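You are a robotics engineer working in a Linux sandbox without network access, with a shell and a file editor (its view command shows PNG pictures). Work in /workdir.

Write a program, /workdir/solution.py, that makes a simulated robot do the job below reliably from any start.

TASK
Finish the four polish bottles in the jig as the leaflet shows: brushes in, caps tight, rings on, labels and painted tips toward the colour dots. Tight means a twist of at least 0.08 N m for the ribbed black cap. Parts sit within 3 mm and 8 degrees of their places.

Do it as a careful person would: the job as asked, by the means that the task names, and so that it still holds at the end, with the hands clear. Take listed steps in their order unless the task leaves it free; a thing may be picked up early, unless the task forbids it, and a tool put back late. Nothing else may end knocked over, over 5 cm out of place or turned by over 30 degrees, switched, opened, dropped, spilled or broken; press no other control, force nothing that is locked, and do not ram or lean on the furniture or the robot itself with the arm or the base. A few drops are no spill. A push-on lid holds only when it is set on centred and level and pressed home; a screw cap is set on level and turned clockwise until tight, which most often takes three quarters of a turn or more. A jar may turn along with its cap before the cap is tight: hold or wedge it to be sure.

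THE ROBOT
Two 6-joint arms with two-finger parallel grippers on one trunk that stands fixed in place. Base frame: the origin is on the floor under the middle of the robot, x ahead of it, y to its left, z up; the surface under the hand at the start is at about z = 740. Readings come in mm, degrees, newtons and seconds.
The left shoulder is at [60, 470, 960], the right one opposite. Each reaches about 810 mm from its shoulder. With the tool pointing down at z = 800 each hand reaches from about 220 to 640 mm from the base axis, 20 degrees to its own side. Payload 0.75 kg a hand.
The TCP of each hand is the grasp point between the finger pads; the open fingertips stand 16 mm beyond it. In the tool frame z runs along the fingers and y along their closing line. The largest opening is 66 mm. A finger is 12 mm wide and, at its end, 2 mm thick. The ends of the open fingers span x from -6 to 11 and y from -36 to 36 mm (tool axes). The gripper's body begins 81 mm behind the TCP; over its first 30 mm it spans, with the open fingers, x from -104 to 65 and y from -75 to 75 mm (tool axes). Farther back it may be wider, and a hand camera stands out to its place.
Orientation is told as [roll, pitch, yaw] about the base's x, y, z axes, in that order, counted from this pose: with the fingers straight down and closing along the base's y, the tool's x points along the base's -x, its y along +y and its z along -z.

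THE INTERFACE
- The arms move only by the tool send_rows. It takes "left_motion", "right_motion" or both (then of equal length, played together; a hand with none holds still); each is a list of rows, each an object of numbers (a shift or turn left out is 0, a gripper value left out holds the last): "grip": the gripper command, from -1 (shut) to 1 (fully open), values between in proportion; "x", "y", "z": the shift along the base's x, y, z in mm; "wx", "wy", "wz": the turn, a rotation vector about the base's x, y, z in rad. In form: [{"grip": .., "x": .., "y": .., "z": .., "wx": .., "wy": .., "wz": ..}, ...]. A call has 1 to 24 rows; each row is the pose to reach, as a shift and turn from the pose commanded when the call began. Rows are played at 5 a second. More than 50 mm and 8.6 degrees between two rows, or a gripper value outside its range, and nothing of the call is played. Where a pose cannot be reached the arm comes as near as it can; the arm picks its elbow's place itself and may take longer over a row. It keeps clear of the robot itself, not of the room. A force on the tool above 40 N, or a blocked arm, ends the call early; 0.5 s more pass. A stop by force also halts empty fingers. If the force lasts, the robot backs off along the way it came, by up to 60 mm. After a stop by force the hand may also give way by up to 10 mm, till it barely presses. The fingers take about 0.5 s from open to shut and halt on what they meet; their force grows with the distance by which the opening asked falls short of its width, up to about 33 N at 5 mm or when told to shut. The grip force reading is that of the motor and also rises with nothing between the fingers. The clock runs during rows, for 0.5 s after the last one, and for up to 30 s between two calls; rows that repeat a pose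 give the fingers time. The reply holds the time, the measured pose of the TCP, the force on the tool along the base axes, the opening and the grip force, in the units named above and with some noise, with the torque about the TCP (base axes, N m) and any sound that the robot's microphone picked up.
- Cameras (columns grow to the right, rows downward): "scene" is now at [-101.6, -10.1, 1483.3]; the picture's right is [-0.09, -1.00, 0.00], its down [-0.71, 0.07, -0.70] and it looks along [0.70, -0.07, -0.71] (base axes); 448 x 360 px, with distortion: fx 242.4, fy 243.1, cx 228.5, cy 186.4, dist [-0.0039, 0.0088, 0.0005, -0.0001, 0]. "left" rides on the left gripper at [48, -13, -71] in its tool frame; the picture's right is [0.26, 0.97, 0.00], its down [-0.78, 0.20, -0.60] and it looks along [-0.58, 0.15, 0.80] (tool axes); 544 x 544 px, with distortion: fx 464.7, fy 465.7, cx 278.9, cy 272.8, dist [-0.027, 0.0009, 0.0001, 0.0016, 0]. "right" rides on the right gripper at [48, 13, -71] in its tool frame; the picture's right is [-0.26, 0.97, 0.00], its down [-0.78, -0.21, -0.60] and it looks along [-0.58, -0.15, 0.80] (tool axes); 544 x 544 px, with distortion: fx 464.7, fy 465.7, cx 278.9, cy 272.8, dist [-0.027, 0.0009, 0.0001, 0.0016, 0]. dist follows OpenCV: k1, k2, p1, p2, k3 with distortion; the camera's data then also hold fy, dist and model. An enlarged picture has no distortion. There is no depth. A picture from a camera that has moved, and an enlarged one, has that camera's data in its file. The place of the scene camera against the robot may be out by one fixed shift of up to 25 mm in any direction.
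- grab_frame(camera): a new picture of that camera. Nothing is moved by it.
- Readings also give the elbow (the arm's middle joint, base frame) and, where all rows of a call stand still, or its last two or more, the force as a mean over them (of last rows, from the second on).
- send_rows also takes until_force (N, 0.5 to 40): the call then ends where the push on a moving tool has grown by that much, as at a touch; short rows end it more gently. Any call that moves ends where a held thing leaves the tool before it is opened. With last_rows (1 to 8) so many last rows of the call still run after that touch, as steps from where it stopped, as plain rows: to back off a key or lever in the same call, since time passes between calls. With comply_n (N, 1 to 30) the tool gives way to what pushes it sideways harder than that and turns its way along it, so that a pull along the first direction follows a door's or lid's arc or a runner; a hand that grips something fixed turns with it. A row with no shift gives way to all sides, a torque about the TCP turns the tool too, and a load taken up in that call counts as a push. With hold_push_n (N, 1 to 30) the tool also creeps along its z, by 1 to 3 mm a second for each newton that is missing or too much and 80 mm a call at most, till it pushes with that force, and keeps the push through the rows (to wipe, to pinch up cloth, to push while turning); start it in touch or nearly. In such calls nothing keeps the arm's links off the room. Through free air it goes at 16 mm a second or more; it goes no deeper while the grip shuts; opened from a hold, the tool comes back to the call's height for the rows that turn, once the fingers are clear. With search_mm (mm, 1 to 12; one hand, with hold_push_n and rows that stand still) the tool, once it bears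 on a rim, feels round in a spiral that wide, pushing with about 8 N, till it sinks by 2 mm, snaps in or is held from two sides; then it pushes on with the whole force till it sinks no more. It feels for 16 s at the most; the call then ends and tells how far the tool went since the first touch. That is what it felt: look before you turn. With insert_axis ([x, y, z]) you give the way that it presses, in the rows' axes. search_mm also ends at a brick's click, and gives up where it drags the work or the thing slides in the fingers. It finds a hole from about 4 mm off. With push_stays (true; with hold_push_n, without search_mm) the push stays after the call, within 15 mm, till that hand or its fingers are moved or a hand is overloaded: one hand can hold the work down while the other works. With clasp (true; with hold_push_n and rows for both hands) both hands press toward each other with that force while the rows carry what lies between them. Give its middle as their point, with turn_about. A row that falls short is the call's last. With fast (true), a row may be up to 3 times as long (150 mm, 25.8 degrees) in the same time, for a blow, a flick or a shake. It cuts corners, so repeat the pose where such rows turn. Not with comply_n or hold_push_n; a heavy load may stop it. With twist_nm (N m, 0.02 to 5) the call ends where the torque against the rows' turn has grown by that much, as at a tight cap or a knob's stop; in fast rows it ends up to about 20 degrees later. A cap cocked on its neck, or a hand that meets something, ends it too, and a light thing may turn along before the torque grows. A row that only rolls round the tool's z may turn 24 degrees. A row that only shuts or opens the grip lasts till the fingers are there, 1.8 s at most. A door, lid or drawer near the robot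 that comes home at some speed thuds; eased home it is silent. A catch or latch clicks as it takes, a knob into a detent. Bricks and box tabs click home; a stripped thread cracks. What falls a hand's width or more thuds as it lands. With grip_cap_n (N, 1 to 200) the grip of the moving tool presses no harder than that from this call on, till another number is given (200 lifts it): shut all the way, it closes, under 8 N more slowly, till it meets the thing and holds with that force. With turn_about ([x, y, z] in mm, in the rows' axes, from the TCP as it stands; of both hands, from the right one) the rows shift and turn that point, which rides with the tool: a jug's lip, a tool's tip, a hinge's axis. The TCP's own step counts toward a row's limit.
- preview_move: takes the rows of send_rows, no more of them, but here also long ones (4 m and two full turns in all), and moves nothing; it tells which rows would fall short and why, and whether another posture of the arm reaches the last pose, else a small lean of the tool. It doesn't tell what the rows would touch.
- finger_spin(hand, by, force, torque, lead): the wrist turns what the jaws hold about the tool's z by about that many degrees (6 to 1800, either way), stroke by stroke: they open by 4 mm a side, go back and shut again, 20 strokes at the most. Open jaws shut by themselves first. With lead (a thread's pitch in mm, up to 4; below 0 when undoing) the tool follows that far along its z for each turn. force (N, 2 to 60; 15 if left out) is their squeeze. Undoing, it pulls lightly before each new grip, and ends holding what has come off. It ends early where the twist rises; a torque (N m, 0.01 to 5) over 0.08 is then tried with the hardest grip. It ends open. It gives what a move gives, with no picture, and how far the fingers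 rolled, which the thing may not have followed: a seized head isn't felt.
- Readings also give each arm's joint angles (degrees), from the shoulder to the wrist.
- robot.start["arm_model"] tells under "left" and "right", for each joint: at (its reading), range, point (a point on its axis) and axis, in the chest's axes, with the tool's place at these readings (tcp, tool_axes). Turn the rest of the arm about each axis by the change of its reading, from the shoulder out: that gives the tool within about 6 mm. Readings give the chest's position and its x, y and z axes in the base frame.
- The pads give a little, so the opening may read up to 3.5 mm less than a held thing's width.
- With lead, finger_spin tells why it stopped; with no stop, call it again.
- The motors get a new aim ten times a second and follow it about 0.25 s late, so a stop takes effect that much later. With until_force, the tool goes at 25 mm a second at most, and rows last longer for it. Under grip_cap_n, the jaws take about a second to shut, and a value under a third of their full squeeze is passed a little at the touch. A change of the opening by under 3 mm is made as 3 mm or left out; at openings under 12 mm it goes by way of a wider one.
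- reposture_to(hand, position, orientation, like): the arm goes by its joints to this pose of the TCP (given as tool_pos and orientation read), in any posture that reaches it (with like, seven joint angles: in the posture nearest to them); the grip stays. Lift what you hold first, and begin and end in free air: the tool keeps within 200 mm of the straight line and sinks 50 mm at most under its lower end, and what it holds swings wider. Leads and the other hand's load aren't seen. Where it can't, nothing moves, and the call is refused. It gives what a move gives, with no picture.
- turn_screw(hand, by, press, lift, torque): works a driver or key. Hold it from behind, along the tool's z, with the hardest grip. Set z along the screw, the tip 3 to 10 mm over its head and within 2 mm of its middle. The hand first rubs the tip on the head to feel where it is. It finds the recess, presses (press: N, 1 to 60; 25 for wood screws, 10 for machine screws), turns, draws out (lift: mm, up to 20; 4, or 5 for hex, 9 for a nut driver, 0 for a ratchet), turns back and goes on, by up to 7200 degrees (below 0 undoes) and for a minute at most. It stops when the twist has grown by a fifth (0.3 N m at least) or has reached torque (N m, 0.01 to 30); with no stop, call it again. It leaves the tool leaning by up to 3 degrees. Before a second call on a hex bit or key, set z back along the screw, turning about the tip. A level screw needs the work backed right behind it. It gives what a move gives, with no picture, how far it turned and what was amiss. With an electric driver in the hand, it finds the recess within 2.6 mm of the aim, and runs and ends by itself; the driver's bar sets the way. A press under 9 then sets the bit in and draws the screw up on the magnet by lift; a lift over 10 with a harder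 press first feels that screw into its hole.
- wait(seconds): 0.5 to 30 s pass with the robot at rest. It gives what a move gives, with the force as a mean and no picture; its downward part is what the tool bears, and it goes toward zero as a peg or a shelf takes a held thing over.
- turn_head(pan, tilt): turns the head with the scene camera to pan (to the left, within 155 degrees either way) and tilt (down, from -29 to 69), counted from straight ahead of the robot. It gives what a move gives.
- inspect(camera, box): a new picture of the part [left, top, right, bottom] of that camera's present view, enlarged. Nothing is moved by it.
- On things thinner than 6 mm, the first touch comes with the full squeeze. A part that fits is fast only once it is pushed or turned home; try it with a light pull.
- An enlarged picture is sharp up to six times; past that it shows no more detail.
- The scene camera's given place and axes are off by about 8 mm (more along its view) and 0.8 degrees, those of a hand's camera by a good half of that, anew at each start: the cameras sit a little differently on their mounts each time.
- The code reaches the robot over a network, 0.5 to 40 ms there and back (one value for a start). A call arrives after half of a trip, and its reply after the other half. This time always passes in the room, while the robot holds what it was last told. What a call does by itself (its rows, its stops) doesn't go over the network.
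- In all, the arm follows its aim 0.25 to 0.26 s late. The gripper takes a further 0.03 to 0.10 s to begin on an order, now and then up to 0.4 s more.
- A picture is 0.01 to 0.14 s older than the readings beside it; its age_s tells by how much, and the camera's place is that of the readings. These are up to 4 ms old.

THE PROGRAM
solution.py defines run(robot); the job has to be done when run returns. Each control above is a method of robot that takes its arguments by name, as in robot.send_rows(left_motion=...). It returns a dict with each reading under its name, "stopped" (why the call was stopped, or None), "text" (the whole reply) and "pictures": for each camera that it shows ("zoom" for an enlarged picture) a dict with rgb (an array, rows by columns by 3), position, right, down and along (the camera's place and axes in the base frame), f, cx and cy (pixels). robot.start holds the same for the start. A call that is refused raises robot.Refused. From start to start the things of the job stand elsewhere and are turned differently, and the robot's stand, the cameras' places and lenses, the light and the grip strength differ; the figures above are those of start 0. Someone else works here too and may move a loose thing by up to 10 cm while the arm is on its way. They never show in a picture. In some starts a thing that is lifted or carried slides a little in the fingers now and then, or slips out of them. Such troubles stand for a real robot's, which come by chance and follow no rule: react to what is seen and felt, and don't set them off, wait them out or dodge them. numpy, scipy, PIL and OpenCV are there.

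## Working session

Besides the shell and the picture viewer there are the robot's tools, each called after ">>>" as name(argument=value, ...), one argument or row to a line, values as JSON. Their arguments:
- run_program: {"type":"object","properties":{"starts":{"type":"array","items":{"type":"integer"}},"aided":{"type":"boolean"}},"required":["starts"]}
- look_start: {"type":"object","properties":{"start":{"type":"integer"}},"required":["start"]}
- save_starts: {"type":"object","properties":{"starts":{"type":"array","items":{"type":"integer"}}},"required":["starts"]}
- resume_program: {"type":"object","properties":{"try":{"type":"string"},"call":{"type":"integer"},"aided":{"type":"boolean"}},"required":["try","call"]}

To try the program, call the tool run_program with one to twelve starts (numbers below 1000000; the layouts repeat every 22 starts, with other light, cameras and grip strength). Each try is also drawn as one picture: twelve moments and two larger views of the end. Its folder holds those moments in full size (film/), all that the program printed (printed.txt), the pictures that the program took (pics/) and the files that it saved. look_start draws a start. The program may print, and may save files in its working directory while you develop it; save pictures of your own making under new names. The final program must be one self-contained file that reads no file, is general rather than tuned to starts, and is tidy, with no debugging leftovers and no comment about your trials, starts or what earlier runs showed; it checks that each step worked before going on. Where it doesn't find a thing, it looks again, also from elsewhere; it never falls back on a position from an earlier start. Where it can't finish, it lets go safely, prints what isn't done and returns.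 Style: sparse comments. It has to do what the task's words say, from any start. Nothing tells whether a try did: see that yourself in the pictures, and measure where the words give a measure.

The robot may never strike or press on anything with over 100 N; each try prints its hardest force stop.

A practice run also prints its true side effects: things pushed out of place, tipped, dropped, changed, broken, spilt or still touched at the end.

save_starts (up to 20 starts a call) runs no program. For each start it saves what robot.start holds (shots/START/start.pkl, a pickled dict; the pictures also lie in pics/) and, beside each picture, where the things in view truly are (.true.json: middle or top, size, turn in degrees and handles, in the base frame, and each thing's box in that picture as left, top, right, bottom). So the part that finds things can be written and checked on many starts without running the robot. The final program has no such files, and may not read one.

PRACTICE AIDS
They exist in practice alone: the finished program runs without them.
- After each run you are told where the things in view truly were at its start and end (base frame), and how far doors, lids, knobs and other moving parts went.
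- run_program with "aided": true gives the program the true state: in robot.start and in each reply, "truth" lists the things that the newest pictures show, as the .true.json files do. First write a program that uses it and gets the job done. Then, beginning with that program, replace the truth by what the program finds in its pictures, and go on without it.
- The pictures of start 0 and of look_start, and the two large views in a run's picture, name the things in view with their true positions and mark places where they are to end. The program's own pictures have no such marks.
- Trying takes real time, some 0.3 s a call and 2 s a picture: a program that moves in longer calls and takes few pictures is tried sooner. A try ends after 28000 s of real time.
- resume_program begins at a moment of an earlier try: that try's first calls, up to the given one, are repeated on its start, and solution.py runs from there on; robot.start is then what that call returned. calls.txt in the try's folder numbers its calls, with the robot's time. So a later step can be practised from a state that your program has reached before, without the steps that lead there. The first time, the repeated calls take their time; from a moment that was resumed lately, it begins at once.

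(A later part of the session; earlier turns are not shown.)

```bash
cd /workdir && cat src/60_job.py
```

```text
# ----------------------------------------------------------------- the job

STEPS = ("bottle", "brush", "cap", "ring")
TIGHT = 0.08
THREAD = 8.0
SHORTFALLS = {"bottle": 4.0, "brush": 4.0, "cap": 9.0, "ring": 32.0}
SNAGS = {"bottle": (0, 0), "brush": (0, 0), "cap": (3, 10), "ring": (12, 41)}
SEATS = {"bottle": 0.0, "brush": 11.4, "cap": 38.0, "ring": 17.0}
STROKES = {"bottle": POCKET_DEPTH, "brush": 39.0, "cap": 18.0, "ring": 38.0}
ENDS = {"bottle": -24.0, "brush": -26.0, "cap": -18.0, "ring": -5.0}


def lift_of(part):
    """How far a part has to rise before it is free."""
    return 52.0 if part.racked or (part.kind == "ring" and part.at[2] > JIG_TOP + 12) else 25.0


def leans(part):
    return part.kind == "cap" and 0.2 < abs(part.T[2, 2]) < 0.95


class Job(Bench):
    def prepare(self):
        self.find_jig()
        for arm in self.arms:
            self.calibrate(arm, 3)
        self.survey()

    def bring_jig(self):
        """Draws the jig to where the arms can work upright over it."""
        pulls = 0
        while remoteness(state_of(self.jig.T)) > (20 if pulls else 30) and pulls < 7:
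            slots = [slot for slot in range(4) if all(part.slot != slot for part in self.parts)]
            loose = [body for body in self.things(self.jig) if getattr(body, "slot", None) is None]
            number, slot, end = plan_pull(self.jig.T, slots, loose + [STAND])
            self.pull(self.arms[number], slot, end)
            pulls += 1
        if pulls:
            for arm in self.arms:
                self.calibrate(arm, 3)

    def pull(self, arm, slot, end):
        """Hooks the shut fingers into a pocket and draws it to a point."""
        def hook(at, height):
            out = (at - arm.shoulder[:2])
            R = aim(heading(out), np.degrees(np.arcsin(np.clip((norm(out) - 570) / 200, 0, 0.6))))
            return pose(np.r_[at, JIG_TOP + height] - R @ (PAD[0], 0, 12), R)

        self.go(arm, arm.joints(hook(apply(self.jig.T, POCKETS[slot])[:2], 55)))
        if not self.sight_jig(arm.look()):
            return self.find_jig(self.jig.at[:2])
        start = apply(self.jig.T, POCKETS[slot])[:2]
        arm.set_opening(0, 2)
        arm.line(hook(start, 22), 12)
        arm.settle(hook(start, 12), within=2)
        arm.line(hook(start, -7), 6)
        if arm.miss(hook(start, -7))[2] > -6:
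            end = end + unit(end - start) * 11
            for at in np.linspace(start, end, int(norm(end - start) / 30) + 2)[1:]:
                goal = hook(at, -7)
                step = arm.miss(goal) * (1, 1, 0.7, 1, 1, 1)
                if norm(step[:2]) > 55 or not arm.nudge(step, rows=4):
                    break
            arm.nudge(np.r_[unit(start - end) * 8, 0, 0, 0, 0])
        arm.slack, arm.order = np.zeros(6), arm.nominal(arm.q + sag(arm.q))
        arm.follow(arm.sweep(raised(arm, arm.q, 60)))
        arm.set_opening(66, 0)
        self.find_jig(dragged(state_of(self.jig.T)[None], POCKETS[[slot]], end[None], 95)[-1, 0, :2])

    # ---- taking a part

    def spots(self, arm, part):
        """Free places on the table where the arm can change its grasp."""
        places = grid(range(270, 421, 25), np.arange(190, 431, 25) * arm.side, [TABLE + 4])
        places = places[np.abs(norm((places - arm.shoulder)[:, :2]) - 375) < 45]
        free = distances(places, self.obstacles(part), 95, -np.inf)
        free += 40 * (part.grasped > 2) * self.random.random(len(free))
        first = free.argmax()
        second = np.argmax(free - 30 * ramp(norm(places - places[first]), 90, 30))
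        return places[[first, second], :2]

    def goals(self, kind, slot, base=None):
        """The poses in which a part counts as placed."""
        if base is None:
            base = self.jig.T @ pose(POCKETS[slot] + Z * (24 - POCKET_DEPTH))
        spins = around(15) if kind in ("brush", "cap") else [0]
        return np.array([flat(*base[:2, 3], base[2, 3] + SEATS[kind], heading(self.jig.T[:3, 0]) + spin) for spin in spins])

    def placed(self, kind, slot):
        return next((part for part in self.parts if (part.kind, part.slot) == (kind, slot)), None)

    def plan(self, part, slot, direct=True):
        goals = self.goals(part.kind, slot)
        if not part.oriented:
            goals = np.array([quarter(goals[0], k) for k in range(4)])
        for slant in (0, 10, 20):
            moves = [plan_move(arm, part, goals, self.spots(arm, part), self.obstacles(part), lift_of(part), slant,
                               direct and part.oriented)
                     for arm in self.arms if norm(part.at - arm.shoulder) < 800]
            if any(moves):
                return min(filter(None, moves), key=lambda move: move.cost)
        raise Trouble(f"no way to grasp the {part.kind}")

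    def pick(self, part, move):
        arm = move.arm
        stand_off = part.T @ move.reach @ pose(Z * -45)
        wide = room(stand_off[None], hand_points(66), self.obstacles())[0] > 12
        if abs(arm.opening - (66 if wide else move.opening)) > 3:
            arm.set_opening(66 if wide else move.opening, 1)
        self.go(arm, arm.joints(stand_off))
        view = arm.look(part.at, part.shape.radius + 25)
        level = levelled(part.shape, part.T, 2) is not None
        cov = spread(5, 5, 2.5, *[0.7 if level else 4] * 2, 5)
        fit = max((Fit([view] + part.views, part.shape, part.T, cov, self.things(part), reach) for reach in (2.5, 6)),
                  key=lambda fit: fit.score)
        if not fit.count or fit.scores[0] < (0.4 if part.kind == "brush" else 0.5):
            part.located = False
            raise Trouble(f"the {part.kind} has moved")
        part.T = fit.T
        tool = part.T @ move.reach
        if abs(arm.opening - move.opening) > 3:
            arm.set_opening(move.opening, 1)
        arm.line(tool @ pose(Z * -32), 12, hold=0)
        arm.settle(tool @ pose(Z * -26), onward=tool[:3, 2], within=1.2, tries=3)
        part.located, part.views = False, []
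        if not arm.line(tool, 6, free=False):
            raise Trouble("the hand met something")
        for _ in range(2):
            miss = arm.miss(tool)
            if abs(miss[2]) > 1.5 or norm(miss[:2]) > 2.5:
                arm.nudge(np.r_[np.clip(miss[:3], -5, 5) * 0.8, 0, 0, 0])
        before = arm.tool()
        arm.set_opening(0, 3)
        if abs(arm.opening - move.width + 1) > 3.5:
            raise Trouble(f"the fingers missed the {part.kind}")
        arm.load, arm.held = part, inv(move.grasp)
        part.grasped += 1
        arm.held[[0, 2], 3] += apply(inv(before), part.at)[[0, 2]] - inv(move.reach)[[0, 2], 3]
        self.lift(arm, lift_of(part))

    def lift(self, arm, height):
        up = arm.tool(raised(arm, arm.q, height))
        if not arm.line(up, 8):
            raise Trouble(f"the {arm.name} arm was stopped: {arm.stopped}")

    def sight_load(self, arm, view, tool=None):
        """Measures how the part sits in the fingers, in which it may have slid or swung."""
        def fit_from(step, reach):
            fit = Fit([view], part.shape, tool @ moved(arm.held, step, PAD), axes @ spread(3, 0.5, 3, 1.5, 6, 1.5) @ axes.T,
                      (), reach)
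            fit.worth = fit.score * (fit.count >= 28) - 0.05 * any(step) - abs(step[4]) / 500
            return fit

        part, tool = arm.load, arm.tool() if tool is None else tool
        axes = block_diag(tool[:3, :3], tool[:3, :3])
        steps = np.vstack([grid([0], [0], [0], [0], range(-77, 78, 7), [0]), np.c_[circle(7, 0, 6)[:, [0, 2, 1]], np.zeros((6, 3))]])
        fit = max([fit_from(np.zeros(6), 2)] + [fit_from(step, 4.5) for step in steps], key=lambda fit: fit.worth)
        if fit.worth < (0.6 if part.kind == "brush" else 0.45):
            return None
        arm.held = inv(tool) @ fit.T
        return fit

    def show_load(self, arm):
        """Turns the side of the fingers to the scene camera and measures the load in its picture."""
        at = np.array([380, 150 * arm.side, 930])
        tools, sight = poses_from(at, POSTURES), unit(self.head.place(None)[:3, 3] - at) @ POSTURES
        costs = strain(arm, tools) - 6 * np.abs(sight[:, 1]) + 10 * ramp(sight[:, 2], -0.35, -0.6)
        self.go(arm, arm.joints(tools[costs.argmin()]))
        view = self.head.look(at, 70)
        hand = Fit([view], fingers(arm.opening), arm.tool(), spread(4, 4, 4, 0.7, 0.7, 0.7), (), 8)
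        view.screens = [Body(hand.shape, hand.T)]
        return hand.score > 0.5 and self.sight_load(arm, view, hand.T)

    # ---- putting it down

    def lower(self, arm, T, point, beyond=2.0, press=6.0):
        """Goes down till a little beyond a pose or till it bears on something; tells how far it fell short."""
        for count in range(24):
            miss, push = arm.miss(T, point), arm.push()
            if miss[2] > beyond or push > press or (push > 2 and arm.force[2] > 14):
                break
            step = min(np.clip(-miss[2] / 2, 2.5, 4 + 2 * count), press + 2 - push) + max(-push, 0) / 2
            if not arm.nudge(np.r_[miss[:2] * 0.5 * (push < 3), -step, miss[3:] * 0.3], point, int(step / 3) + 1):
                break
        return -arm.miss(T, point)[2]

    def let_go(self, arm):
        part = arm.load
        part.T, arm.load = arm.tool() @ arm.held, None
        arm.nudge(np.r_[0, 0, max(arm.push(), 0) + 3, 0, 0, 0])
        arm.set_opening(arm.opening + 13, 2)
        self.lift(arm, 45)

    def easiest(self, arm, targets):
        """That one of the poses to which the held part is brought most easily."""
        tools = targets @ inv(arm.held)
        costs = strain(arm, tools)
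        if np.isinf(costs.min(initial=np.inf)):
            raise Trouble(f"the {arm.load.kind} cannot be put there with this grasp")
        best = np.argsort(costs)[:8]
        return targets[min(best, key=lambda i: costs[i] + min(crowding(tools[i], arm.opening - 5, self.obstacles(), Z * 40)[0], 9))]

    def set_down(self, arm, target=None):
        part = arm.load
        if target is None:
            target = self.easiest(arm, stages(part, self.spots(arm, part)))
        self.go(arm, arm.joints(shifted(target @ inv(arm.held), Z * 25)))
        self.sight_load(arm, arm.look())
        tool = target @ inv(arm.held)
        arm.line(shifted(tool, Z * 7))
        self.lower(arm, tool, arm.held[:3, 3], 3, 4)
        self.let_go(arm)
        part.T = resting(part, part.at[:2], target[:3, :3])
        part.located = part.oriented and part.kind != "brush"

    def sight_stack(self, view, slot, hiding=()):
        """The pose that a picture gives to the place of a slot's bottle, or None."""
        seen = self.sight_jig(view, hiding)
        if not seen:
            return None
        base = self.placed("bottle", slot)
        if not base:
            return seen.T @ pose(POCKETS[slot] + Z * (24 - POCKET_DEPTH))
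        others = self.things(base) + list(hiding)
        fit = Fit([view], base.shape, seen.T @ base.seat, spread(1, 1, 0.3, 0.3, 0.3, 2.5), others, 2.5)
        return fit.T if fit.score > 0.5 else seen.T @ base.seat

    def outlook(self, arm, gate, slot):
        """Joint angles near a pose at which the slot and enough of the jig show past the fingers and their load."""
        own = np.vstack([circle(r, z, 8, POCKETS[slot]) for r, z in ((15, 20), (6, 32), (20, 0))])
        marks = apply(self.jig.T, np.vstack([own] + [mark.points for mark in JIG.marks]))
        shifts = np.vstack([Z * 8] + [circle(r, z, 8) for r, z in ((22, 12), (44, 18), (44, 45), (70, 45))])
        tools = poses_from(gate[:3, 3] + shifts, gate[:3, :3])
        q, costs = arm.joints(tools), norm(shifts) / 200
        costs += 5 * ramp(room(tools, self.riders(arm), self.obstacles()), 8, 4) + 10 * ~within_limits(q)
        for i, tool in enumerate(tools):
            screens = [Body(fingers(arm.opening), tool), Body(arm.load.shape, tool @ arm.held), STAND]
            shown = np.all(np.abs(arm.pixel(apply(arm.tool() @ inv(tool), marks)) / arm.size - 0.5) < 0.5, 1)
            shown &= ~hidden(apply(tool, arm.mount()[:3, 3]), marks, screens)
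            costs[i] += 1 - shown[:len(own)].mean() + ramp(shown[len(own):].sum(), 130, 50)
        return q[costs.argmin()]

    def rock(self, arm, T, point):
        """Keeps a light push on a part that has snagged and works it sideways till it sinks on."""
        back = unit(arm.miss(T, point)[:2])
        aside = back[::-1] * (1, -1)
        for step in (back * 6, aside * 5, aside * -10, aside * 5 - back * 11, back * 5):
            before = arm.miss(T, point)[2]
            arm.nudge(np.r_[step, arm.push() - 5, 0, 0, 0], point, 3)
            if arm.miss(T, point)[2] > before + 2:
                return True
        return False

    def take_aim(self, arm, slot, above):
        """Brings the held part near its place and measures both; tells the tool pose that seats it."""
        part, shown = arm.load, False
        for _ in range(3):
            held, target = arm.held, self.easiest(arm, self.goals(part.kind, slot))
            self.go(arm, self.outlook(arm, shifted(target @ inv(held), above), slot))
            view = arm.look()
            if not (self.sight_load(arm, view) or shown):
                shown = True
                self.show_load(arm)
            elif norm(gap(arm.held, held)[3:]) < 8:
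                load = Body(part.shape, arm.tool() @ arm.held)
                base = self.sight_stack(view, slot, [load])
                if base is None:
                    raise Trouble("the jig has moved")
                goals = self.goals(part.kind, slot, base)
                return goals[np.argmax(goals[:, :3, 0] @ load.T[:3, 0])] @ inv(arm.held)
        raise Trouble(f"the {part.kind} does not stay put in the fingers")

    def insert(self, arm, slot):
        """Lowers the held part into its place and lets it go."""
        part, kind = arm.load, arm.load.kind
        above = Z * (STROKES[kind] + 4)
        for _ in range(3):
            tool = self.take_aim(arm, slot, above)
            point = apply(arm.held, Z * ENDS[kind])
            arm.line(shifted(tool, above + Z * 10), hold=0)
            arm.settle(shifted(tool, above), point)
            short = self.lower(arm, tool, point)
            for _ in range(3):
                if SNAGS[kind][0] < short < SNAGS[kind][1] and not arm.dropped():
                    self.rock(arm, tool, point)
                    short = self.lower(arm, tool, point)
            if short < SHORTFALLS[kind] or arm.dropped():
                part.slot, part.seat = slot, inv(self.jig.T) @ self.goals(kind, slot)[0]
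                self.let_go(arm)
                return self.put_jig(self.jig.T)
            arm.line(shifted(tool, above + Z * 10))
        raise Trouble(f"the {kind} does not go in")

    def confirm(self, part):
        """Looks whether a part sits in its place and faces the right way; if not, it counts as loose again."""
        arm, views, fit = self.nearer(part.at), [], None
        front = -self.jig.T[None, :3, 1] if part.kind == "bottle" else None
        for _ in range(3):
            views.append(self.watch(arm, part, views, front))
            base = self.sight_stack(views[-1], part.slot)
            if base is None:
                continue
            goal = self.goals(part.kind, part.slot, base)[0]
            cov = spread(1, 1, 3, 3, 3, 12 if part.kind == "ring" else 3)
            fit = max((Fit(views[-1:], part.shape, goal, cov, self.things(part), reach) for reach in (2, 5)),
                      key=lambda fit: fit.score)
            off = gap(fit.T, goal)
            signs = label_signs(views[-1], fit.T, part.colour, self.things(part)) if front is not None else np.zeros(4)
            if (fit.score > 0.55 and norm(off[:3]) < 2.3 and norm(off[3:5]) < 6 and signs[0] > signs[1:].max() - 0.5
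                    and (abs(off[5]) < 5 or part.kind == "brush")):
                part.done = True
                return
        if fit is None:
            raise Trouble("the jig has moved")
        if fit.score < 0.55 or part.kind == "brush":
            self.doubt(part)
        part.slot, part.T, part.views = None, fit.T, views[-1:]
        part.located = part.oriented = part.kind == "ring"
        raise Trouble(f"the {part.kind} does not sit right")

    def doubt(self, part):
        """Looks elsewhere for a part that does not show in its place. If it is not found, it gets another check."""
        self.parts.remove(part)
        self.lost, part.tries = part.at[:2], part.tries + 1
        self.survey(part.kind)
        if self.missing(part.kind) and part.tries < 3:
            self.parts.append(part)
        raise Trouble(f"the {part.kind} does not show in its place")

    # ---- screwing the caps down

    def sight_cap(self, view, cap):
        """The place of a cap's bottle in a picture and the height of the cap over it; the cap may be cocked."""
        base = self.sight_stack(view, cap.slot)
        if base is None:
            raise Trouble("the jig has moved")
        guesses = [pose(base[:3, 3] + Z * height) for height in (31, 38)]
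        guesses += [moved(pose(base[:3, 3] + Z * 41), np.r_[0, 0, 0, lean], base[:3, 3] + Z * 24) for lean in circle(11, 0, 8)]
        fits = [Fit([view], CAP, T, spread(0.7, 0.7, 3, 3, 3, 1), self.things(cap), 3) for T in guesses]
        fit = max(fits, key=lambda fit: fit.score - angle(fit.T[:3, 2], Z) / 200)
        if fit.score < 0.45:
            self.doubt(cap)
        return base[:3, 3], fit.T[2, 3] - base[2, 3]

    def grip_cap(self, arm, at, roll):
        """Rolls the open fingers back and shuts them on the cap."""
        arm.set_opening(36, 2)
        arm.roll(roll - arm.q[5])
        arm.nudge(np.r_[(at - apply(arm.tool(), Z * 8)) * 0.7, 0, 0, 0])
        arm.set_opening(0, 3)
        if abs(arm.opening - 19) > 3:
            raise Trouble("the fingers missed the cap")

    def stroke(self, arm, idle):
        """Turns the cap till the wrist's range ends or the twist rises; tells the second highest rise."""
        rises = []
        while arm.q[5] < (160 if rises else 140) and len(rises) < 7:
            if not arm.roll(6 if rises else 16, sink=0 if rises else 0.15):
                raise Trouble(f"the {arm.name} arm was stopped: {arm.stopped}")
            rise = arm.twist - np.median(idle)
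            if rises or rise > 1.3 * TIGHT:
                rises.append(rise)
            else:
                idle.append(arm.twist)
        return sorted(rises + [0.0, 0.0])[-2]

    def screw(self, arm, at):
        """Straightens the cap with two pinches and turns it till the fingers slide on it; tells the twist."""
        idle, twists = [], [0.0]
        for _ in range(5):
            arm.roll(6)
            idle.append(arm.twist)
        for roll in (20, -70):
            self.grip_cap(arm, at, roll)
        for _ in range(7):
            self.grip_cap(arm, at, -158)
            twists.append(self.stroke(arm, idle))
            if max(twists) > 2 * TIGHT or np.sum(np.array(twists) > TIGHT) == 3:
                break
        arm.set_opening(36, 2)
        return max(twists)

    def tighten(self, cap):
        arm = self.nearer(cap.at)
        axes = aim(heading(cap.at - arm.shoulder), 0, 30 * cap.tries)
        arm.set_opening(50, 1)
        self.go(arm, arm.joints(pose(cap.at + Z * 58, axes)))
        at = self.sight_cap(arm.look(), cap)[0] + Z * 41
        arm.settle(pose(at + Z * 38, axes), Z * 8, within=1.0)
        if not arm.line(pose(at + Z * 8, axes), 6, free=False):
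            raise Trouble("the hand met something")
        twist = self.screw(arm, at)
        self.lift(arm, 50)
        height = self.sight_cap(self.watch(arm, cap), cap)[1]
        if twist < 1.5 * TIGHT or height > 34:
            raise Trouble("the cap is not tight")
        cap.done, cap.seat = True, shifted(cap.seat, -Z * THREAD)
        self.put_jig(self.jig.T)

    # ---- the whole job

    def fetch(self, kind, slot):
        """A loose part for a slot; if none is known, it is looked for."""
        tone = shape_of(kind, slot).tone
        for look in (None, self.survey, self.search, self.reconsider):
            if look:
                look(kind)
            loose = [part for part in self.parts if (part.kind, part.colour, part.slot) == (kind, tone, None)]
            if loose:
                return min(loose, key=lambda part: (part.tries, norm(part.at - self.nearer(part.at).shoulder)))
        raise Trouble(f"no {kind} is in sight")

    def advance(self, kind, slot):
        """Does the next thing that brings a part to its place."""
        part = self.placed(kind, slot)
        if part:
            return self.tighten(part) if kind == "cap" else self.confirm(part)
        arm = next((arm for arm in self.arms if arm.load), None)
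        if arm:
            arm.load.tries += 1
            return self.insert(arm, slot) if arm.load.oriented and arm.load.tries % 3 else self.set_down(arm)
        part = self.fetch(kind, slot)
        part.tries += 1
        if not part.located:
            self.locate(part)
        move = self.plan(part, slot)
        self.pick(part, move)
        part.tries = 0
        return self.insert(move.arm, slot) if move.final else self.set_down(move.arm, move.target)

    def secure(self, cap):
        """Moves a cap that leans on the rack to the bare table, before a jog can make it roll away."""
        self.locate(cap)
        if leans(cap):
            move = self.plan(cap, 0, direct=False)
            self.pick(cap, move)
            self.set_down(move.arm, move.target)

    def recover(self):
        """Gets the hands free and up, and finds the jig and what has slipped out."""
        fallen = []
        for arm in self.arms:
            if arm.dropped():
                self.lost = (arm.tool() @ arm.held)[:2, 3]
                fallen.append(arm.load.kind)
                self.parts.remove(arm.load)
                arm.load = None
            if not arm.load and 3 < arm.opening < 56 and arm.grip < -0.9:
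                arm.set_opening(arm.opening + 10)
            if arm.tool()[2, 3] < TABLE + 110:
                arm.line(arm.tool(raised(arm, arm.q, 55)))
        before = self.jig.T
        self.find_jig(self.jig.at[:2])
        for kind in fallen:
            self.survey(kind)
        if norm(gap(self.jig.T, before)) > 15 and not any(arm.load for arm in self.arms):
            self.bring_jig()

    def attempt(self, action, *arguments):
        try:
            action(*arguments)
            return True
        except Trouble as trouble:
            self.trouble = trouble
            return False

    def finished(self, kind, slot):
        return getattr(self.placed(kind, slot), "done", False)

    def work(self):
        if not (any(self.attempt(self.prepare) for _ in range(3)) and any(self.attempt(self.bring_jig) for _ in range(4))):
            return
        for cap in list(filter(leans, self.parts)):
            if not self.attempt(self.secure, cap):
                self.attempt(self.recover)
                self.empty_hands()
        slots = list(range(4))
        for kind in STEPS:
            tries, slot = dict.fromkeys(slots, 0), None
            while pending := [slot for slot in slots if not self.finished(kind, slot) and tries[slot] < 24]:
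                if slot not in pending or not (self.placed(kind, slot) or any(arm.load for arm in self.arms)):
                    slot = min(pending, key=lambda slot: tries[slot] // 3)
                tries[slot] += 1
                if not self.attempt(self.advance, kind, slot):
                    tries[slot] += 1
                    any(self.attempt(self.recover) for _ in range(3))
            self.empty_hands()
            slots = [slot for slot in slots if self.finished(kind, slot)]

    def empty_hands(self):
        for arm in self.arms:
            for _ in range(3):
                if arm.load and not self.attempt(self.set_down, arm):
                    self.attempt(self.recover)


def run(robot):
    job = Job(robot)
    job.work()
    job.empty_hands()
    for arm in job.arms:
        job.attempt(job.park, arm)
    undone = [f"{kind} of the {COLOURS[slot]} place" for kind in STEPS for slot in range(4) if not job.finished(kind, slot)]
    print(f"Not done ({job.trouble}): {', '.join(undone)}." if undone else "All four bottles are finished.")
```

```bash
cd /workdir && cat src/45_grasps.py src/00_base.py
```

```text
# ------------------------------------------------------------------ grasps

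TILTS = np.arange(-135, 136, 9)


def pinches(shape, closings, width, holds):
    """Tool poses in the thing's frame for each closing line and each (contact, depth, cost)."""
    axes = np.array([turn(y * tilt) @ np.stack([np.cross(y, z), y, z], 1)
                     for y in closings for z in [X if abs(y[2]) > 0.5 else -Z]
                     for tilt in (around(9) if abs(y[2]) > 0.5 else TILTS)])
    found = []
    for contact, depth, cost in holds:
        tools = poses_from(np.array(contact) - axes @ (PAD[0], 0, depth), axes)
        points = carried(tools, finger_points(width + 1.5))
        clear = np.min([solid.distance(points).min(1) for solid in shape.solids], 0) > 0
        found.append((tools[clear], np.full(clear.sum(), width), np.full(clear.sum(), float(cost))))
    return found


@functools.cache
def grasps(kind):
    """Tool poses in the part's frame, the widths that they hold and how much they are to be avoided."""
    def level(*azimuths):
        return [turn(Z * azimuth) @ X for azimuth in azimuths]

    if kind == "bottle":
        shape = bottle(None)
        found = (pinches(shape, level(*around(90)), 28.0, [(Z * 3, 9.5, 0), (Z * -3, 8, 0.2), (Z * 5, 12, 0.6)])
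                 + pinches(shape, level(*around(15)), 12.4, [(Z * 18.5, 12, 2.0)])
                 + pinches(shape, (Z, -Z), 48.0, [(Z * 0, 9, 1.0)]))
    elif kind == "cap":
        found = (pinches(CAP, level(*around(15)), 19.8, [(Z * 5, 7, 0), (Z * 2, 11, 0.3)])
                 + pinches(CAP, (Z, -Z), 36.0, [(Z * 0, 10, 1.0)]))
    elif kind == "ring":
        found = [grasp for azimuth in range(-48, 49, 12) for grasp in pinches(
            ring(None), level(azimuth, azimuth + 180), 28.0,
            [(Z * 0, 12.7, abs(azimuth) / 70), (Z * 1.5, 13, 0.5 + abs(azimuth) / 70), (Z * 2.5, 14, 1.2 + abs(azimuth) / 70)])]
    else:
        found = pinches(BRUSH, level(*around(15)), 9.0, [(Z * 20.5, 11.5, 0), (Z * 21.5, 13, 0.4), (Z * 21, 14.5, 1.5)])
        for tools, _, costs in found:
            costs += 3.5 * (tools[:, 2, 0] > 0.2)  # the head would hide the stem from the hand's camera
    return tuple(np.concatenate(column) for column in zip(*found))


def hand_points(opening):
    return np.vstack([finger_points(opening), HAND_BODY])


def hull(points):
    return points[ConvexHull(points).vertices]


def hemmed(tools, costs, bodies):
    """The costs of tool poses, raised where the back of the hand comes near something."""
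    ok = np.isfinite(costs)
    spare = room(tools[ok], HAND_BODY[::3], bodies, 20)
    costs[ok] += np.where(spare < 6, np.inf, 2 * ramp(spare, 20, 6))
    return costs


def strain(arm, tools, rise=25.0):
    """How awkward tool poses are; infinite if they, or those somewhat above, are out of reach."""
    q = arm.joints(tools)
    spare = np.minimum(q - JOINT_LOW, JOINT_HIGH - q)
    tilt = angle(tools[..., :3, 2], -Z)
    cost = (ramp(spare, 15, 0).sum(-1) + (tilt / 50) ** 2 + ramp(tools[..., 2, 0], 0, -0.7)
            + np.abs(q[..., 5]) / 400 + np.abs(q[..., 3]) / 90)
    corners = hull(hand_points(20))
    ok = within_limits(q) & (tilt < 75)
    ok[ok] = (within_limits(arm.joints(shifted(tools[ok], Z * rise)))
              & ((tools[ok][:, 2, :3] @ corners.T).min(1) + tools[ok][:, 2, 3] > TABLE + 1))
    return np.where(ok, cost, np.inf)


def blindness(arm, tools):
    """How badly the hand's camera looks down on what the fingers hold."""
    slant = angle(tools[..., :3, :3] @ (arm.mount()[:3, 3] - PAD), Z)
    return np.where(slant > 62, np.inf, 2 * ramp(slant, 42, 62))


def crowding(tool, width, bodies, back):
    """The best opening for coming to a pose from that far back, and how tight it is; infinite if it hits."""
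    best = (np.inf, None)
    poses = np.array([tool] + [shifted(tool, Z * 5 + back * share) for share in (0, 0.3, 0.6, 1)])
    for extra in (16, 8):
        opening = min(width + extra, 66)
        d = distances(carried(poses, hand_points(opening)), bodies, 12)
        if d.min() > 0.5:
            fine = len(finger_points(opening))
            cost = 1.5 * ramp(d[1:, :fine].min(), 5.5, 0) + 2 * ramp(d[:, fine:].min(), 12, 0) + 0.8 * (extra < 10)
            best = min(best, (cost, opening), key=lambda option: option[0])
            if cost < 0.8:
                break
    return best


def resting(part, spot, R):
    T = pose((*spot, 0), R)
    return shifted(T, Z * (TABLE - apply(T, part.shape.points)[:, 2].min()))


def stages(part, spots):
    """Poses in which a part can be put down for a new grasp."""
    kinds = [np.eye(3)] * (part.kind != "brush")
    if part.kind == "brush" or (part.kind != "ring" and part.T[2, 2] < 0.7):
        lowest = min(range(4), key=lambda k: quarter(part.T, k)[2, 0])
        kinds.append(turn(Y * 90) @ turn(Z * -90 * lowest))
    return np.array([resting(part, spot, turn(Z * yaw) @ R) for spot in spots for R in kinds for yaw in around(18)])


class Move:
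    """One grasp and the pose to which it carries the part."""

    def __init__(self, arm, reach, grasp, width, opening, target, final, cost):
        self.arm, self.reach, self.grasp, self.width, self.opening = arm, reach, grasp, width, opening
        self.target, self.final, self.cost = target, final, cost


def plan_move(arm, part, goals, spots, bodies, rise, slant=0.0, direct=True):
    """The first move of the cheapest way to one of the goals, or None. The grasp may be askew by the slant."""
    tools, widths, flaws = grasps(part.kind)
    askew = [np.eye(4)] if not slant else [inv(part.T) @ moved(part.T, np.r_[0, 0, 0, axis * slant])
                                           for axis in (X, -X, Y, -Y, Z, -Z)]
    targets = np.concatenate([goals, stages(part, spots).reshape(-1, 4, 4)])
    final = np.arange(len(targets)) < len(goals)
    poses = targets[:, None] @ tools
    placing = hemmed(poses, strain(arm, poses) * np.where(final, 1.5, 0.7)[:, None], bodies)
    placing[final] += blindness(arm, poses[final])
    onward = np.where(final, 0, np.inf)
    for _ in range(2):
        onward[~final] = (placing[~final] + flaws + (placing + onward[:, None]).min(0)).min(1) + 2.5
    if not direct:
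        onward[final] = np.inf
    placing = placing + onward[:, None]
    picking = strain(arm, part.T @ np.array(askew)[:, None] @ tools, rise) + flaws
    total = picking + placing.min(0)
    best = None
    for variant, i in zip(*np.unravel_index(np.argsort(total, axis=None)[:500], total.shape)):
        if total[variant, i] >= (best.cost if best else np.inf):
            break
        reach = askew[variant] @ tools[i]
        tool = part.T @ reach
        tight, opening = crowding(tool, widths[i] + slant / 3, bodies, -tool[:3, 2] * 40)
        for k in np.argsort(placing[:, i])[:6 * (opening is not None)]:
            cost = picking[variant, i] + tight + placing[k, i]
            if cost < (best.cost if best else np.inf):
                cost += crowding(targets[k] @ tools[i], widths[i] - 6, bodies, Z * 40)[0]
            if cost < (best.cost if best else np.inf):
                best = Move(arm, reach, tools[i], widths[i], opening, targets[k], final[k], cost)
    return best


# ------------------------------------------------------- drawing the jig near

SHOULDERS = np.array([(60, 470), (60, -470)])
JIG_RIM = np.vstack([grid(np.linspace(-150, 150, 9), (-33, 33)), grid((-150, 150), (0,))])


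def plane(states, points):
    """Points of the jig for states of x, y and yaw in radians."""
    c, s = np.cos(states[..., None, 2]), np.sin(states[..., None, 2])
    x, y = points[..., 0], points[..., 1]
    return np.stack([c * x - s * y, s * x + c * y], -1) + states[..., None, :2]


def state_of(T):
    return np.r_[T[:2, 3], np.radians(heading(T[:3, 0]))]


def remoteness(states):
    """By how many millimetres the jig misses a place where the arms can work upright over all its pockets."""
    pockets = plane(states, POCKETS)
    reach = norm(pockets[..., None, :] - SHOULDERS)
    return (np.maximum(reach.min(-1).max(-1) - 555, 0) + np.maximum(reach.max((-1, -2)) - 645, 0)
            + np.maximum(305 - pockets[..., 0].min(-1), 0))


def dragged(states, pins, ends, spin_radius, steps=10):
    """The states through which the jig slides while a pin in it is drawn straight to a point."""
    track = []
    for left in range(steps, 0, -1):
        arm = plane(states, pins[:, None])[:, 0] - states[:, :2]
        step = (ends - states[:, :2] - arm) / left
        shift = ((spin_radius ** 2 * step + arm * np.sum(arm * step, 1, keepdims=True))
                 / (spin_radius ** 2 + np.sum(arm ** 2, 1, keepdims=True)))
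        states = states + np.c_[shift, (arm[:, 0] * shift[:, 1] - arm[:, 1] * shift[:, 0]) / spin_radius ** 2]
        track.append(states)
    return np.array(track)


def plan_pull(T, slots, bodies):
    """The first of the pulls that bring the jig near: the arm's number, the pocket and where it is drawn to."""
    taken = np.ones((300, 400), np.uint8)
    for body in bodies:
        for solid in body.shape.solids:
            stamp(taken, (apply(body.T, solid.points)[:, 1::-1] + (600, 0)) / 3, 0)
    free = cv2.distanceTransform(taken, cv2.DIST_L2, 3) * 3

    def clearance(states):
        cells = np.int32((plane(states, JIG_RIM) + (0, 600)) / 3 + 0.5)
        return free[np.clip(cells[..., 0], 0, 299), np.clip(cells[..., 1], 0, 399)].min(-1)

    steps = np.vstack([circle(length, 0, 24) for length in (30, 55, 85, 120, 160, 200)])[:, :2]
    states, spent, firsts, best = state_of(T)[None], np.zeros(1), None, (np.inf, None)
    for _ in range(4):
        parent, slot, step = np.int32(grid(range(len(states)), slots, range(len(steps)))).T
        starts = plane(states[parent], POCKETS[slot, None])[:, 0]
        ends = starts + steps[step]
        reach = np.maximum(*(norm(points[:, None] - SHOULDERS) for points in (starts, ends)))
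        keep = (reach.min(1) < 650) & (starts[:, 0] > 222) & (ends[:, 0] > 250) & (ends[:, 0] < 580)
        parent, slot, step, ends, reach = (column[keep] for column in (parent, slot, step, ends, reach))
        tracks = np.array([dragged(states[parent], POCKETS[slot], ends, radius) for radius in (80, 110)])
        squeeze = np.maximum(np.minimum(clearance(states)[parent], 18) - clearance(tracks), 0).mean(1).max(0)
        spent = (spent[parent] + 12 + 0.04 * norm(steps[step]) + 12 * squeeze + 0.3 * np.maximum(reach.min(1) - 600, 0)
                 + 40 * np.abs(tracks[0, -1, :, 2] - tracks[1, -1, :, 2]))
        firsts = np.c_[reach.argmin(1), slot, ends] if firsts is None else firsts[parent]
        states = tracks[:, -1].mean(0)
        total = spent + 1.5 * remoteness(states)
        _, distinct = np.unique(np.round(states[np.argsort(total)] / (35, 35, 0.3)), axis=0, return_index=True)
        beam = np.argsort(total)[np.sort(distinct)[:30]]
        if not len(beam):
            break
        best = min(best, (total[beam[0]], firsts[beam[0]]), key=lambda option: option[0])
        states, spent, firsts = states[beam], spent[beam], firsts[beam]
    if best[1] is None:
        raise Trouble("the jig is out of reach")
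    return int(best[1][0]), int(best[1][1]), best[1][2:]
"""Finish four polish bottles in the jig: bottles, brushes, caps, rings.

Lengths are in mm, angles in degrees, poses are 4 x 4 matrices in the base frame.
"""
import functools
import itertools
import os

for _name in ("OMP_NUM_THREADS", "OPENBLAS_NUM_THREADS"):
    os.environ.setdefault(_name, "1")

import cv2
import numpy as np
from scipy.linalg import block_diag
from scipy.spatial import ConvexHull
from scipy.spatial.transform import Rotation

cv2.setNumThreads(1)

TABLE = 740.0
COLOURS = ("pink", "teal", "purple", "orange")
X, Y, Z = np.eye(3)


class Trouble(Exception):
    """A step did not work and has to be planned again."""


# ---------------------------------------------------------------- geometry

def norm(v):
    return np.linalg.norm(v, axis=-1)


def unit(v):
    return v / np.maximum(norm(v), 1e-9)[..., None]


def turn(vec):
    return cv2.Rodrigues(np.radians(np.asarray(vec, float)))[0]


def turn_of(R):
    return np.degrees(Rotation.from_matrix(R).as_rotvec())


def angle(a, b):
    return np.degrees(np.arccos(np.clip(np.sum(unit(a) * unit(b), -1), -1, 1)))


def heading(v):
    return np.degrees(np.arctan2(v[..., 1], v[..., 0]))


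def wrap(a, period=360):
    return (a + period / 2) % period - period / 2


def pose(p=(0, 0, 0), R=None):
    T = np.eye(4)
    T[:3, 3] = p
    if R is not None:
        T[:3, :3] = R
    return T


def flat(x, y, z, yaw):
    return pose((x, y, z), turn(Z * yaw))


def inv(T):
    return pose(-T[:3, :3].T @ T[:3, 3], T[:3, :3].T)


def apply(T, points):
    return np.asarray(points, float) @ T[:3, :3].T + T[:3, 3]


def shifted(T, d):
    T = T.copy()
    T[..., :3, 3] += d
    return T


def moved(T, step, about=None):
    """T after a shift step[:3] and a turn step[3:] about a point."""
    about = T[:3, 3] if about is None else about
    R = turn(step[3:])
    return pose(R @ (T[:3, 3] - about) + about + step[:3], R @ T[:3, :3])


def gap(A, B, about=None):
    """The step that takes B to A."""
    about = B[:3, 3] if about is None else about
    D = A @ inv(B)
    return np.r_[apply(D, about) - about, turn_of(D[:3, :3])]


def screws(axes, through, about):
    """Motion of a point for one degree about each axis, as columns."""
    axes = np.asarray(axes, float)
    return np.hstack([np.radians(np.cross(axes, about - np.asarray(through))), axes]).T


def slides(axes):
    axes = np.asarray(axes, float)
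    return np.hstack([axes, 0 * axes]).T


def frame_with_z(z, x_hint=X):
    z = unit(np.asarray(z, float))
    x = x_hint - z * (x_hint @ z)
    x = unit(x if norm(x) > 1e-3 else np.cross(Y, z))
    return np.stack([x, np.cross(z, x), z], 1)


def grid(*axes):
    return np.stack(np.meshgrid(*axes, indexing="ij"), -1).reshape(-1, len(axes)).astype(float)


def spread(*sigmas):
    return np.diag(np.square(np.array(sigmas, float)))


# -------------------------------------------------------------- kinematics

DOWN = np.diag([-1.0, 1.0, -1.0])
UPPER_ARM = np.array([59.55, 0.0, 300.0])
FOREARM, HAND = 300.0, 199.7
JOINT_LOW = np.array([-170, -95, 24, -100, 14, -166.0])
JOINT_HIGH = np.array([170, 67, 170, 100, 119, 166.0])


def chain(q):
    """Tool pose, joint places and joint axes, counted from the shoulder."""
    R1 = turn(Z * q[0])
    R2 = R1 @ turn(Y * q[1])
    R3 = R2 @ turn(Y * q[2])
    R4 = R3 @ turn(Z * q[3])
    R5 = R4 @ turn(Y * q[4])
    R6 = R5 @ turn(Z * q[5])
    elbow = R2 @ UPPER_ARM
    wrist = elbow + FOREARM * R3[:, 2]
    places = np.array([0 * Z, 0 * Z, elbow, wrist, wrist, wrist])
    axes = np.array([Z, R1[:, 1], R1[:, 1], R3[:, 2], R4[:, 1], R5[:, 2]])
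    return pose(wrist + HAND * R6[:, 2], R6), places, axes


def joints_for(T):
    """Joint angles for one or many tool poses; NaN where out of reach."""
    R = T[..., :3, :3]
    w = T[..., :3, 3] - HAND * R[..., 2]
    a = norm(UPPER_ARM)
    c = (norm(w) ** 2 - a * a - FOREARM ** 2) / (2 * a * FOREARM)
    bend = np.arccos(np.where(np.abs(c) <= 1, c, np.nan))
    crank = np.arctan2(UPPER_ARM[0], UPPER_ARM[2])
    q0 = np.arctan2(w[..., 1], w[..., 0])
    q1 = (np.arctan2(norm(w[..., :2]), w[..., 2]) - crank
          - np.arctan2(FOREARM * np.sin(bend), a + FOREARM * np.cos(bend)))
    q2 = bend + crank
    c0, s0, c1, s1 = np.cos(q0), np.sin(q0), np.cos(q1 + q2), np.sin(q1 + q2)
    M = np.stack([np.stack([c0 * c1, s0 * c1, -s1], -1), np.stack([-s0, c0, 0 * c0], -1),
                  np.stack([c0 * s1, s0 * s1, c1], -1)], -2) @ R
    return np.degrees(np.stack([q0, q1, q2, np.arctan2(M[..., 1, 2], M[..., 0, 2]),
                                np.arccos(np.clip(M[..., 2, 2], -1, 1)),
                                np.arctan2(M[..., 2, 1], -M[..., 2, 0])], -1))


def within_limits(q):
    return np.all((q >= JOINT_LOW) & (q <= JOINT_HIGH), -1)


def aim(azimuth, tilt=0.0, roll=0.0):
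    """Tool axes that lean from straight down toward an azimuth."""
    return turn(Z * azimuth) @ turn(-Y * tilt) @ DOWN @ turn(Z * roll)
```

```bash
cd /workdir && cat src/10_shapes.py; cat build.py; cat dev/common.py dev/ed.py
```

```text
# ------------------------------------------------------------------ shapes

def circle(r, z, n=32, centre=(0, 0)):
    a = np.arange(n) * 2 * np.pi / n
    return np.stack([centre[0] + r * np.cos(a), centre[1] + r * np.sin(a), np.full(n, float(z))], 1)


def lathe(*profile):
    return np.vstack([circle(r, z) for r, z in profile])


def block(xs, ys, zs, rounding=0.0):
    if not rounding:
        return grid(xs, ys, zs)
    lats = np.radians([0, 30, 60, 90])
    ball = np.vstack([circle(np.cos(a), np.sin(a), 16)[:5] for a in lats])
    sides = grid(*[(-1, 1)] * 3)
    cores = grid(xs, ys, zs) - rounding * sides
    return np.unique(np.round(cores[:, None] + rounding * ball * sides[:, None], 3).reshape(-1, 3), axis=0)


def skin(xs, ys, zs, step):
    points = grid(*[np.linspace(a, b, int((b - a) / step) + 2) for a, b in (xs, ys, zs)])
    return points[np.any((points == points.min(0)) | (points == points.max(0)), 1)]


FACETS = unit(np.vstack([circle(1, 0, 16), circle(1, 1, 8), circle(1, -1, 8), Z, -Z]))


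class Solid:
    """A convex piece: its corner points, its bounding planes and its tone. A rooted one has no underside."""

    def __init__(self, points, tone=None, traced=True, rooted=False):
        self.points, self.tone, self.traced = np.asarray(points, float), tone, traced
        own = ConvexHull(self.points).equations[:, :3] if len(points) <= 16 else np.zeros((0, 3))
        self.normals = np.unique(np.round(np.vstack([own, FACETS]), 4), axis=0)
        self.normals = self.normals[(self.normals[:, 2] > -0.1) | (not rooted)]
        self.extent = (self.points @ self.normals.T).max(0)
        self.centre = (self.points.min(0) + self.points.max(0)) / 2
        self.radius = norm(self.points - self.centre).max()

    def distance(self, points):
        return (points @ self.normals.T - self.extent).max(-1)

    def surface(self, step=5.0):
        """Points spread over its faces."""
        spans = zip(self.points.min(0), self.points.max(0))
        rays = skin(*spans, step) - self.points.mean(0)
        slope = np.maximum(rays @ self.normals.T, 1e-9)
        return self.points.mean(0) + rays * ((self.extent - self.points.mean(0) @ self.normals.T) / slope).min(1)[:, None]

    def entry(self, origin, rays, grow=0.0):
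        """How far along each ray it enters the solid; infinite if it misses."""
        slope = rays @ self.normals.T
        at = (self.extent + grow - origin @ self.normals.T) / np.where(np.abs(slope) < 1e-9, 1e-9, slope)
        enter = np.where(slope < 0, at, 0).max(-1)
        return np.where(enter < np.where(slope >= 0, at, np.inf).min(-1), enter, np.inf)


class Mark:
    """A closed line on a face, with the tone to its left; a bore's rim shows only through its window."""

    def __init__(self, points, facing=Z, tone=None, step=2.0, window=None):
        points = np.asarray(points, float)
        sides = np.roll(points, -1, 0) - points
        counts = np.maximum(1, np.round(norm(sides) / step)).astype(int)
        self.points = np.vstack([p + s * ((np.arange(n) + 0.5) / n)[:, None]
                                 for p, s, n in zip(points, sides, counts)])
        self.along = np.repeat(unit(sides), counts, 0)
        self.facing, self.tone, self.window = np.asarray(facing, float), tone, window


class Shape:
    """Solids and marks, with the attitudes in which the thing may be found."""

    def __init__(self, name, solids, marks=(), step=1.5, attitudes=()):
        self.name, self.solids, self.marks, self.step = name, solids, list(marks), step
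        self.attitudes, self.tone = attitudes, solids[0].tone
        self.points = np.vstack([s.points for s in solids])
        self.radius = norm(self.points).max()
        self.surface = np.vstack([solid.surface() for solid in solids]) if len(attitudes) else self.points


class Body:
    """A shape with its pose and the covariance of that pose."""

    def __init__(self, shape, T, cov=None):
        self.shape, self.T = shape, T
        self.cov = spread(5, 5, 5, 5, 5, 5) if cov is None else cov

    @property
    def at(self):
        return self.T[:3, 3]


def square(x, y, a, b, z):
    return [(x - a, y - b, z), (x + a, y - b, z), (x + a, y + b, z), (x - a, y + b, z)]


JIG_TOP = TABLE + 25
POCKET_DEPTH = 16.0
POCKETS = np.array([((i - 1.5) * 72, 3, 0) for i in range(4)])
DOTS = POCKETS + (-18, -26, 0)
JIG = Shape("jig", [Solid(block((-150, 150), (-33, 33), (-25, 0)), traced=False, rooted=True)],
            [Mark(square(0, 0, 150, 33, 0), step=5)]
            + [Mark(square(x, y, 14.85, 14.85, 0), step=3.3) for x, y, _ in POCKETS]
            + [Mark(circle(6.9, 0, 20, dot), tone=colour) for dot, colour in zip(DOTS, COLOURS)])


def attitudes(*groups):
    return np.array([turn(Z * azimuth) @ turn(Y * tilt) @ turn(Z * spin)
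                     for tilts, azimuths, spins in groups for tilt, azimuth, spin in grid(tilts, azimuths, spins)])


def around(step, end=360):
    return np.arange(0, end, step)


BOTTLE_ATTITUDES = attitudes(([0], around(10, 90), [0]), ([90], around(12), [0]),
                             ([22, 48, 70], around(20), [0, 30, 60]))
RING_ATTITUDES = attitudes(([0, 180], around(15), [0]), ([25], around(60), around(20)),
                           ([90], around(20), [-70, 70]))
LABEL = np.array([(-10, -14.2, -6.6), (10, -14.2, -6.6), (10, -14.2, 7.4), (-10, -14.2, 7.4)])


def bottle(colour, labelled=False):
    """The label is on its -y face."""
    solids = [Solid(block((-14, 14), (-14, 14), (-24, 12), 3), colour), Solid(lathe((6.2, 12.5), (6.2, 24)), "white")]
    marks = [Mark(circle(4.2, 24, 16))] + [Mark(LABEL, -Y, "white")] * labelled
    return Shape("bottle", solids, marks, attitudes=BOTTLE_ATTITUDES)


def ring(colour):
    """The painted tip points along -y."""
    edge = ((5.4, -14), (6.3, -16.5), (6.8, -20), (6.5, -29), (5.1, -32.4), (2.7, -35.2), (0.6, -36.6), (0, -14))
    nail = [(side * x, y, 5.4 - 3.4 * (x / 6.8) ** 2) for x, y in edge for side in (-1, 1)]
    marks = [Mark(circle(10.9, z)[::-1], tone=colour, window=(10.9, -z)) for z in (-5, 5)]
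    return Shape("ring", [Solid(lathe((14, -5), (14, 5)), colour), Solid(nail, colour)], marks,
                 attitudes=RING_ATTITUDES)


CAP = Shape("cap", [Solid(lathe((9.9, -18), (9.9, 15.4), (8.9, 18)), "black")],
            [Mark(circle(8.9, 18, 16)), Mark(circle(6.6, -18, 16)[::-1], -Z, "black")],
            attitudes=attitudes(([0], [0], [0]), ([90], around(10, 180), [0]), ([68], around(20), [0])))
BRUSH = Shape("brush", [Solid(lathe((4.5, 14.1), (4.5, 25), (3.75, 26)), "white"),
                        Solid(lathe((6, 12.6), (6, 14.1)), "white"),
                        Solid(lathe((3.7, 12.6), (3.7, 9.6), (1.5, 5.6)), "white"),
                        Solid(lathe((1.5, 5.6), (1.5, -14.4)), "white"),
                        Solid(lathe((1.5, -14.4), (2.4, -22.7), (1.5, -26)), "black")],
              step=1.0, attitudes=attitudes(([85], around(8), [0])))
BRISTLES = Z * -20.5
BOTTLE_BOARD = Shape("board", [Solid(block((-135, 135), (-75, 75), (-8, 0), 1), "wood", rooted=True)], step=6)
BRUSH_BOARD = Shape("board", [Solid(block((-135, 135), (-70, 70), (-8, 0), 1), "wood", rooted=True),
                              Solid(block((-125, 125), (21, 51), (0, 42)), "wood", traced=False)],
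                    [Mark(square(0, 36, 125, 15, 42), step=6)], step=6)
RACK_HOLES = np.array([(x, 36, 29.4) for x in (-99, -33, 33, 99)])


def finger(side, opening):
    h = opening / 2
    corners = np.vstack([grid((-1.6, 8.4), (h, h + 1.8), (16,)), grid((-28.6, 28), (h + 7.5,), (-60,)),
                         grid((-25, 23.6), (h + 35.3,), (-60,))])
    return corners * (1, side, 1)


def fingers(opening):
    return Shape("fingers", [Solid(finger(side, opening), "black") for side in (-1, 1)])


HAND_BODY = np.vstack([skin((-30, 30), (-78, 78), (-105, -78), 24), skin((40, 68), (-27, 27), (-100, -70), 24),
                       skin((-115, -30), (-27, 27), (-145, -100), 30), circle(42, -150, 8), circle(42, -210, 8)])


def finger_points(opening):
    points = []
    for side in (-1, 1):
        tip, root = finger(side, opening).reshape(2, 2, 2, 3)
        root = root.swapaxes(0, 1)
        for z in (16, 11, 6, 0, -7, -15, -24, -35, -48, -60):
            back, front = tip + (root - tip) * (16 - z) / 76
            points += [back + (front - back) * k for k in np.linspace(0, 1, 4)]
    return np.vstack(points)
import sys,glob,os
src=''.join(open(f).read() for f in sorted(glob.glob('/workdir/src/[0-9]*.py')))
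for extra in sys.argv[1:]: src+='\n\n'+open('/workdir/dev/'+extra+'.py').read()
open('/workdir/solution.py','w').write(src)
compile(src,'solution.py','exec');print(len(src.splitlines()),'lines')
import sys,glob,pickle,json,os,time
sys.path.insert(0,'/workdir/dev')
def source(upto=89):
    return ''.join(open(f).read() for f in sorted(glob.glob('/workdir/src/[0-9]*.py')) if int(os.path.basename(f)[:2])<=upto)
for _f in sorted(glob.glob('/workdir/src/[0-9]*.py')):
    if int(os.path.basename(_f)[:2])<=89: exec(compile(open(_f).read(),_f,'exec'))
np.set_printoptions(precision=2,suppress=True,linewidth=200)
def canvas(v,sc=1): return cv2.resize(np.uint8(np.clip(v.image,0,255)),None,fx=sc,fy=sc,interpolation=cv2.INTER_CUBIC)
def dots_on(im,uv,col=(255,0,0),sc=1,r=1.0):
    for p in uv:
        if np.all(np.abs(p)<5000): cv2.circle(im,(int(((p[0]+.5)*sc-.5)*16),int(((p[1]+.5)*sc-.5)*16)),int(16*r),col,-1,cv2.LINE_AA,4)
    return im
def fit_on(im,v,f,sc=1,k=0):
    if f.count:
        m=f.source==k;uv=v.project(f.points[m]);g=f.good[m];dots_on(im,uv[g>.6],(0,255,0),sc);dots_on(im,uv[(g<=.6)&(g>.3)],(255,255,0),sc);dots_on(im,uv[g<=.3],(255,0,0),sc)
    return im
def text_on(im,t,y=14): cv2.putText(im,t,(3,y),0,.45,(0,0,0),3);cv2.putText(im,t,(3,y),0,.45,(255,255,0),1);return im
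def show(ims,nc=2,out='/workdir/m1.png',sc=1):
    h=max(i.shape[0] for i in ims);w=max(i.shape[1] for i in ims)
    W=np.zeros((h*((len(ims)+nc-1)//nc),w*nc,3),np.uint8)
    for k,i in enumerate(ims): W[(k//nc)*h:(k//nc)*h+i.shape[0],(k%nc)*w:(k%nc)*w+i.shape[1]]=i
    if sc!=1: W=cv2.resize(W,None,fx=sc,fy=sc,interpolation=cv2.INTER_AREA)
    cv2.imwrite(out,W[...,::-1])
def load(run):
    d=glob.glob(f'/workdir/runs/{run}')[0];L=pickle.load(open(d+'/log.pkl','rb'))
    fs=sorted(glob.glob(d+'/pics/*_zoom.png'),key=lambda f:int(os.path.basename(f).split('_')[0]))
    for v,f in zip(L['views'],fs[len(fs)-len(L['views'])==1:]): v['file']=f
    for v in L['views']: v['wb']=v['balance'] if 'balance' in v else _wb(d,v['cam'])
    return L
import functools
@functools.cache
def _wb(d,cam): return white_balance(cv2.imread(f'{d}/pics/000_{cam}.png')[...,::-1])
def view_of(v):
    w=View(cv2.imread(v['file'])[...,::-1]*v['wb'],v['f'],v['c'],v['T'],[Body(fingers(v['opening']),v['tool'])] if v['cam']!='scene' else [],4 if v['cam']=='scene' else 1.5);w.meta=v;return w

def state(run,n):
    class U(pickle.Unpickler):
        def persistent_load(s,k): return None if k in('robot','none') else globals()[k]
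    return U(open(glob.glob(f'/workdir/runs/{run}')[0]+f'/state_{n}.pkl','rb')).load()
def replay(L,i,sc=1):
    """The picture with the edge points of all the fits that were made first on it."""
    v=L['views'][i];w=view_of(v);im=canvas(w,sc);t=[]
    for name,uv,g,score in v.get('fits',[]):
        dots_on(im,uv[g>.6],(0,255,0),sc);dots_on(im,uv[(g<=.6)&(g>.3)],(255,255,0),sc);dots_on(im,uv[g<=.3],(255,0,0),sc);t.append(f'{name[:4]} {score:.2f}')
    return text_on(im,f"{i} {v['tag']} "+' '.join(t))
def sub(f,a,b,n=1):
    f='/workdir/'+f; s=open(f).read(); assert s.count(a)==n,(f,a,s.count(a)); open(f,'w').write(s.replace(a,b))
def span(f,a,z,b):
    f='/workdir/'+f; s=open(f).read(); i=s.index(a); j=s.index(z,i+1) if z else len(s); open(f,'w').write(s[:i]+b+s[j:])
FIND,ARM,SPACE,GRASPS,BENCH,JOB=['src/%s.py'%n for n in ('25_find','30_arm','40_space','45_grasps','50_bench','60_job')]
```

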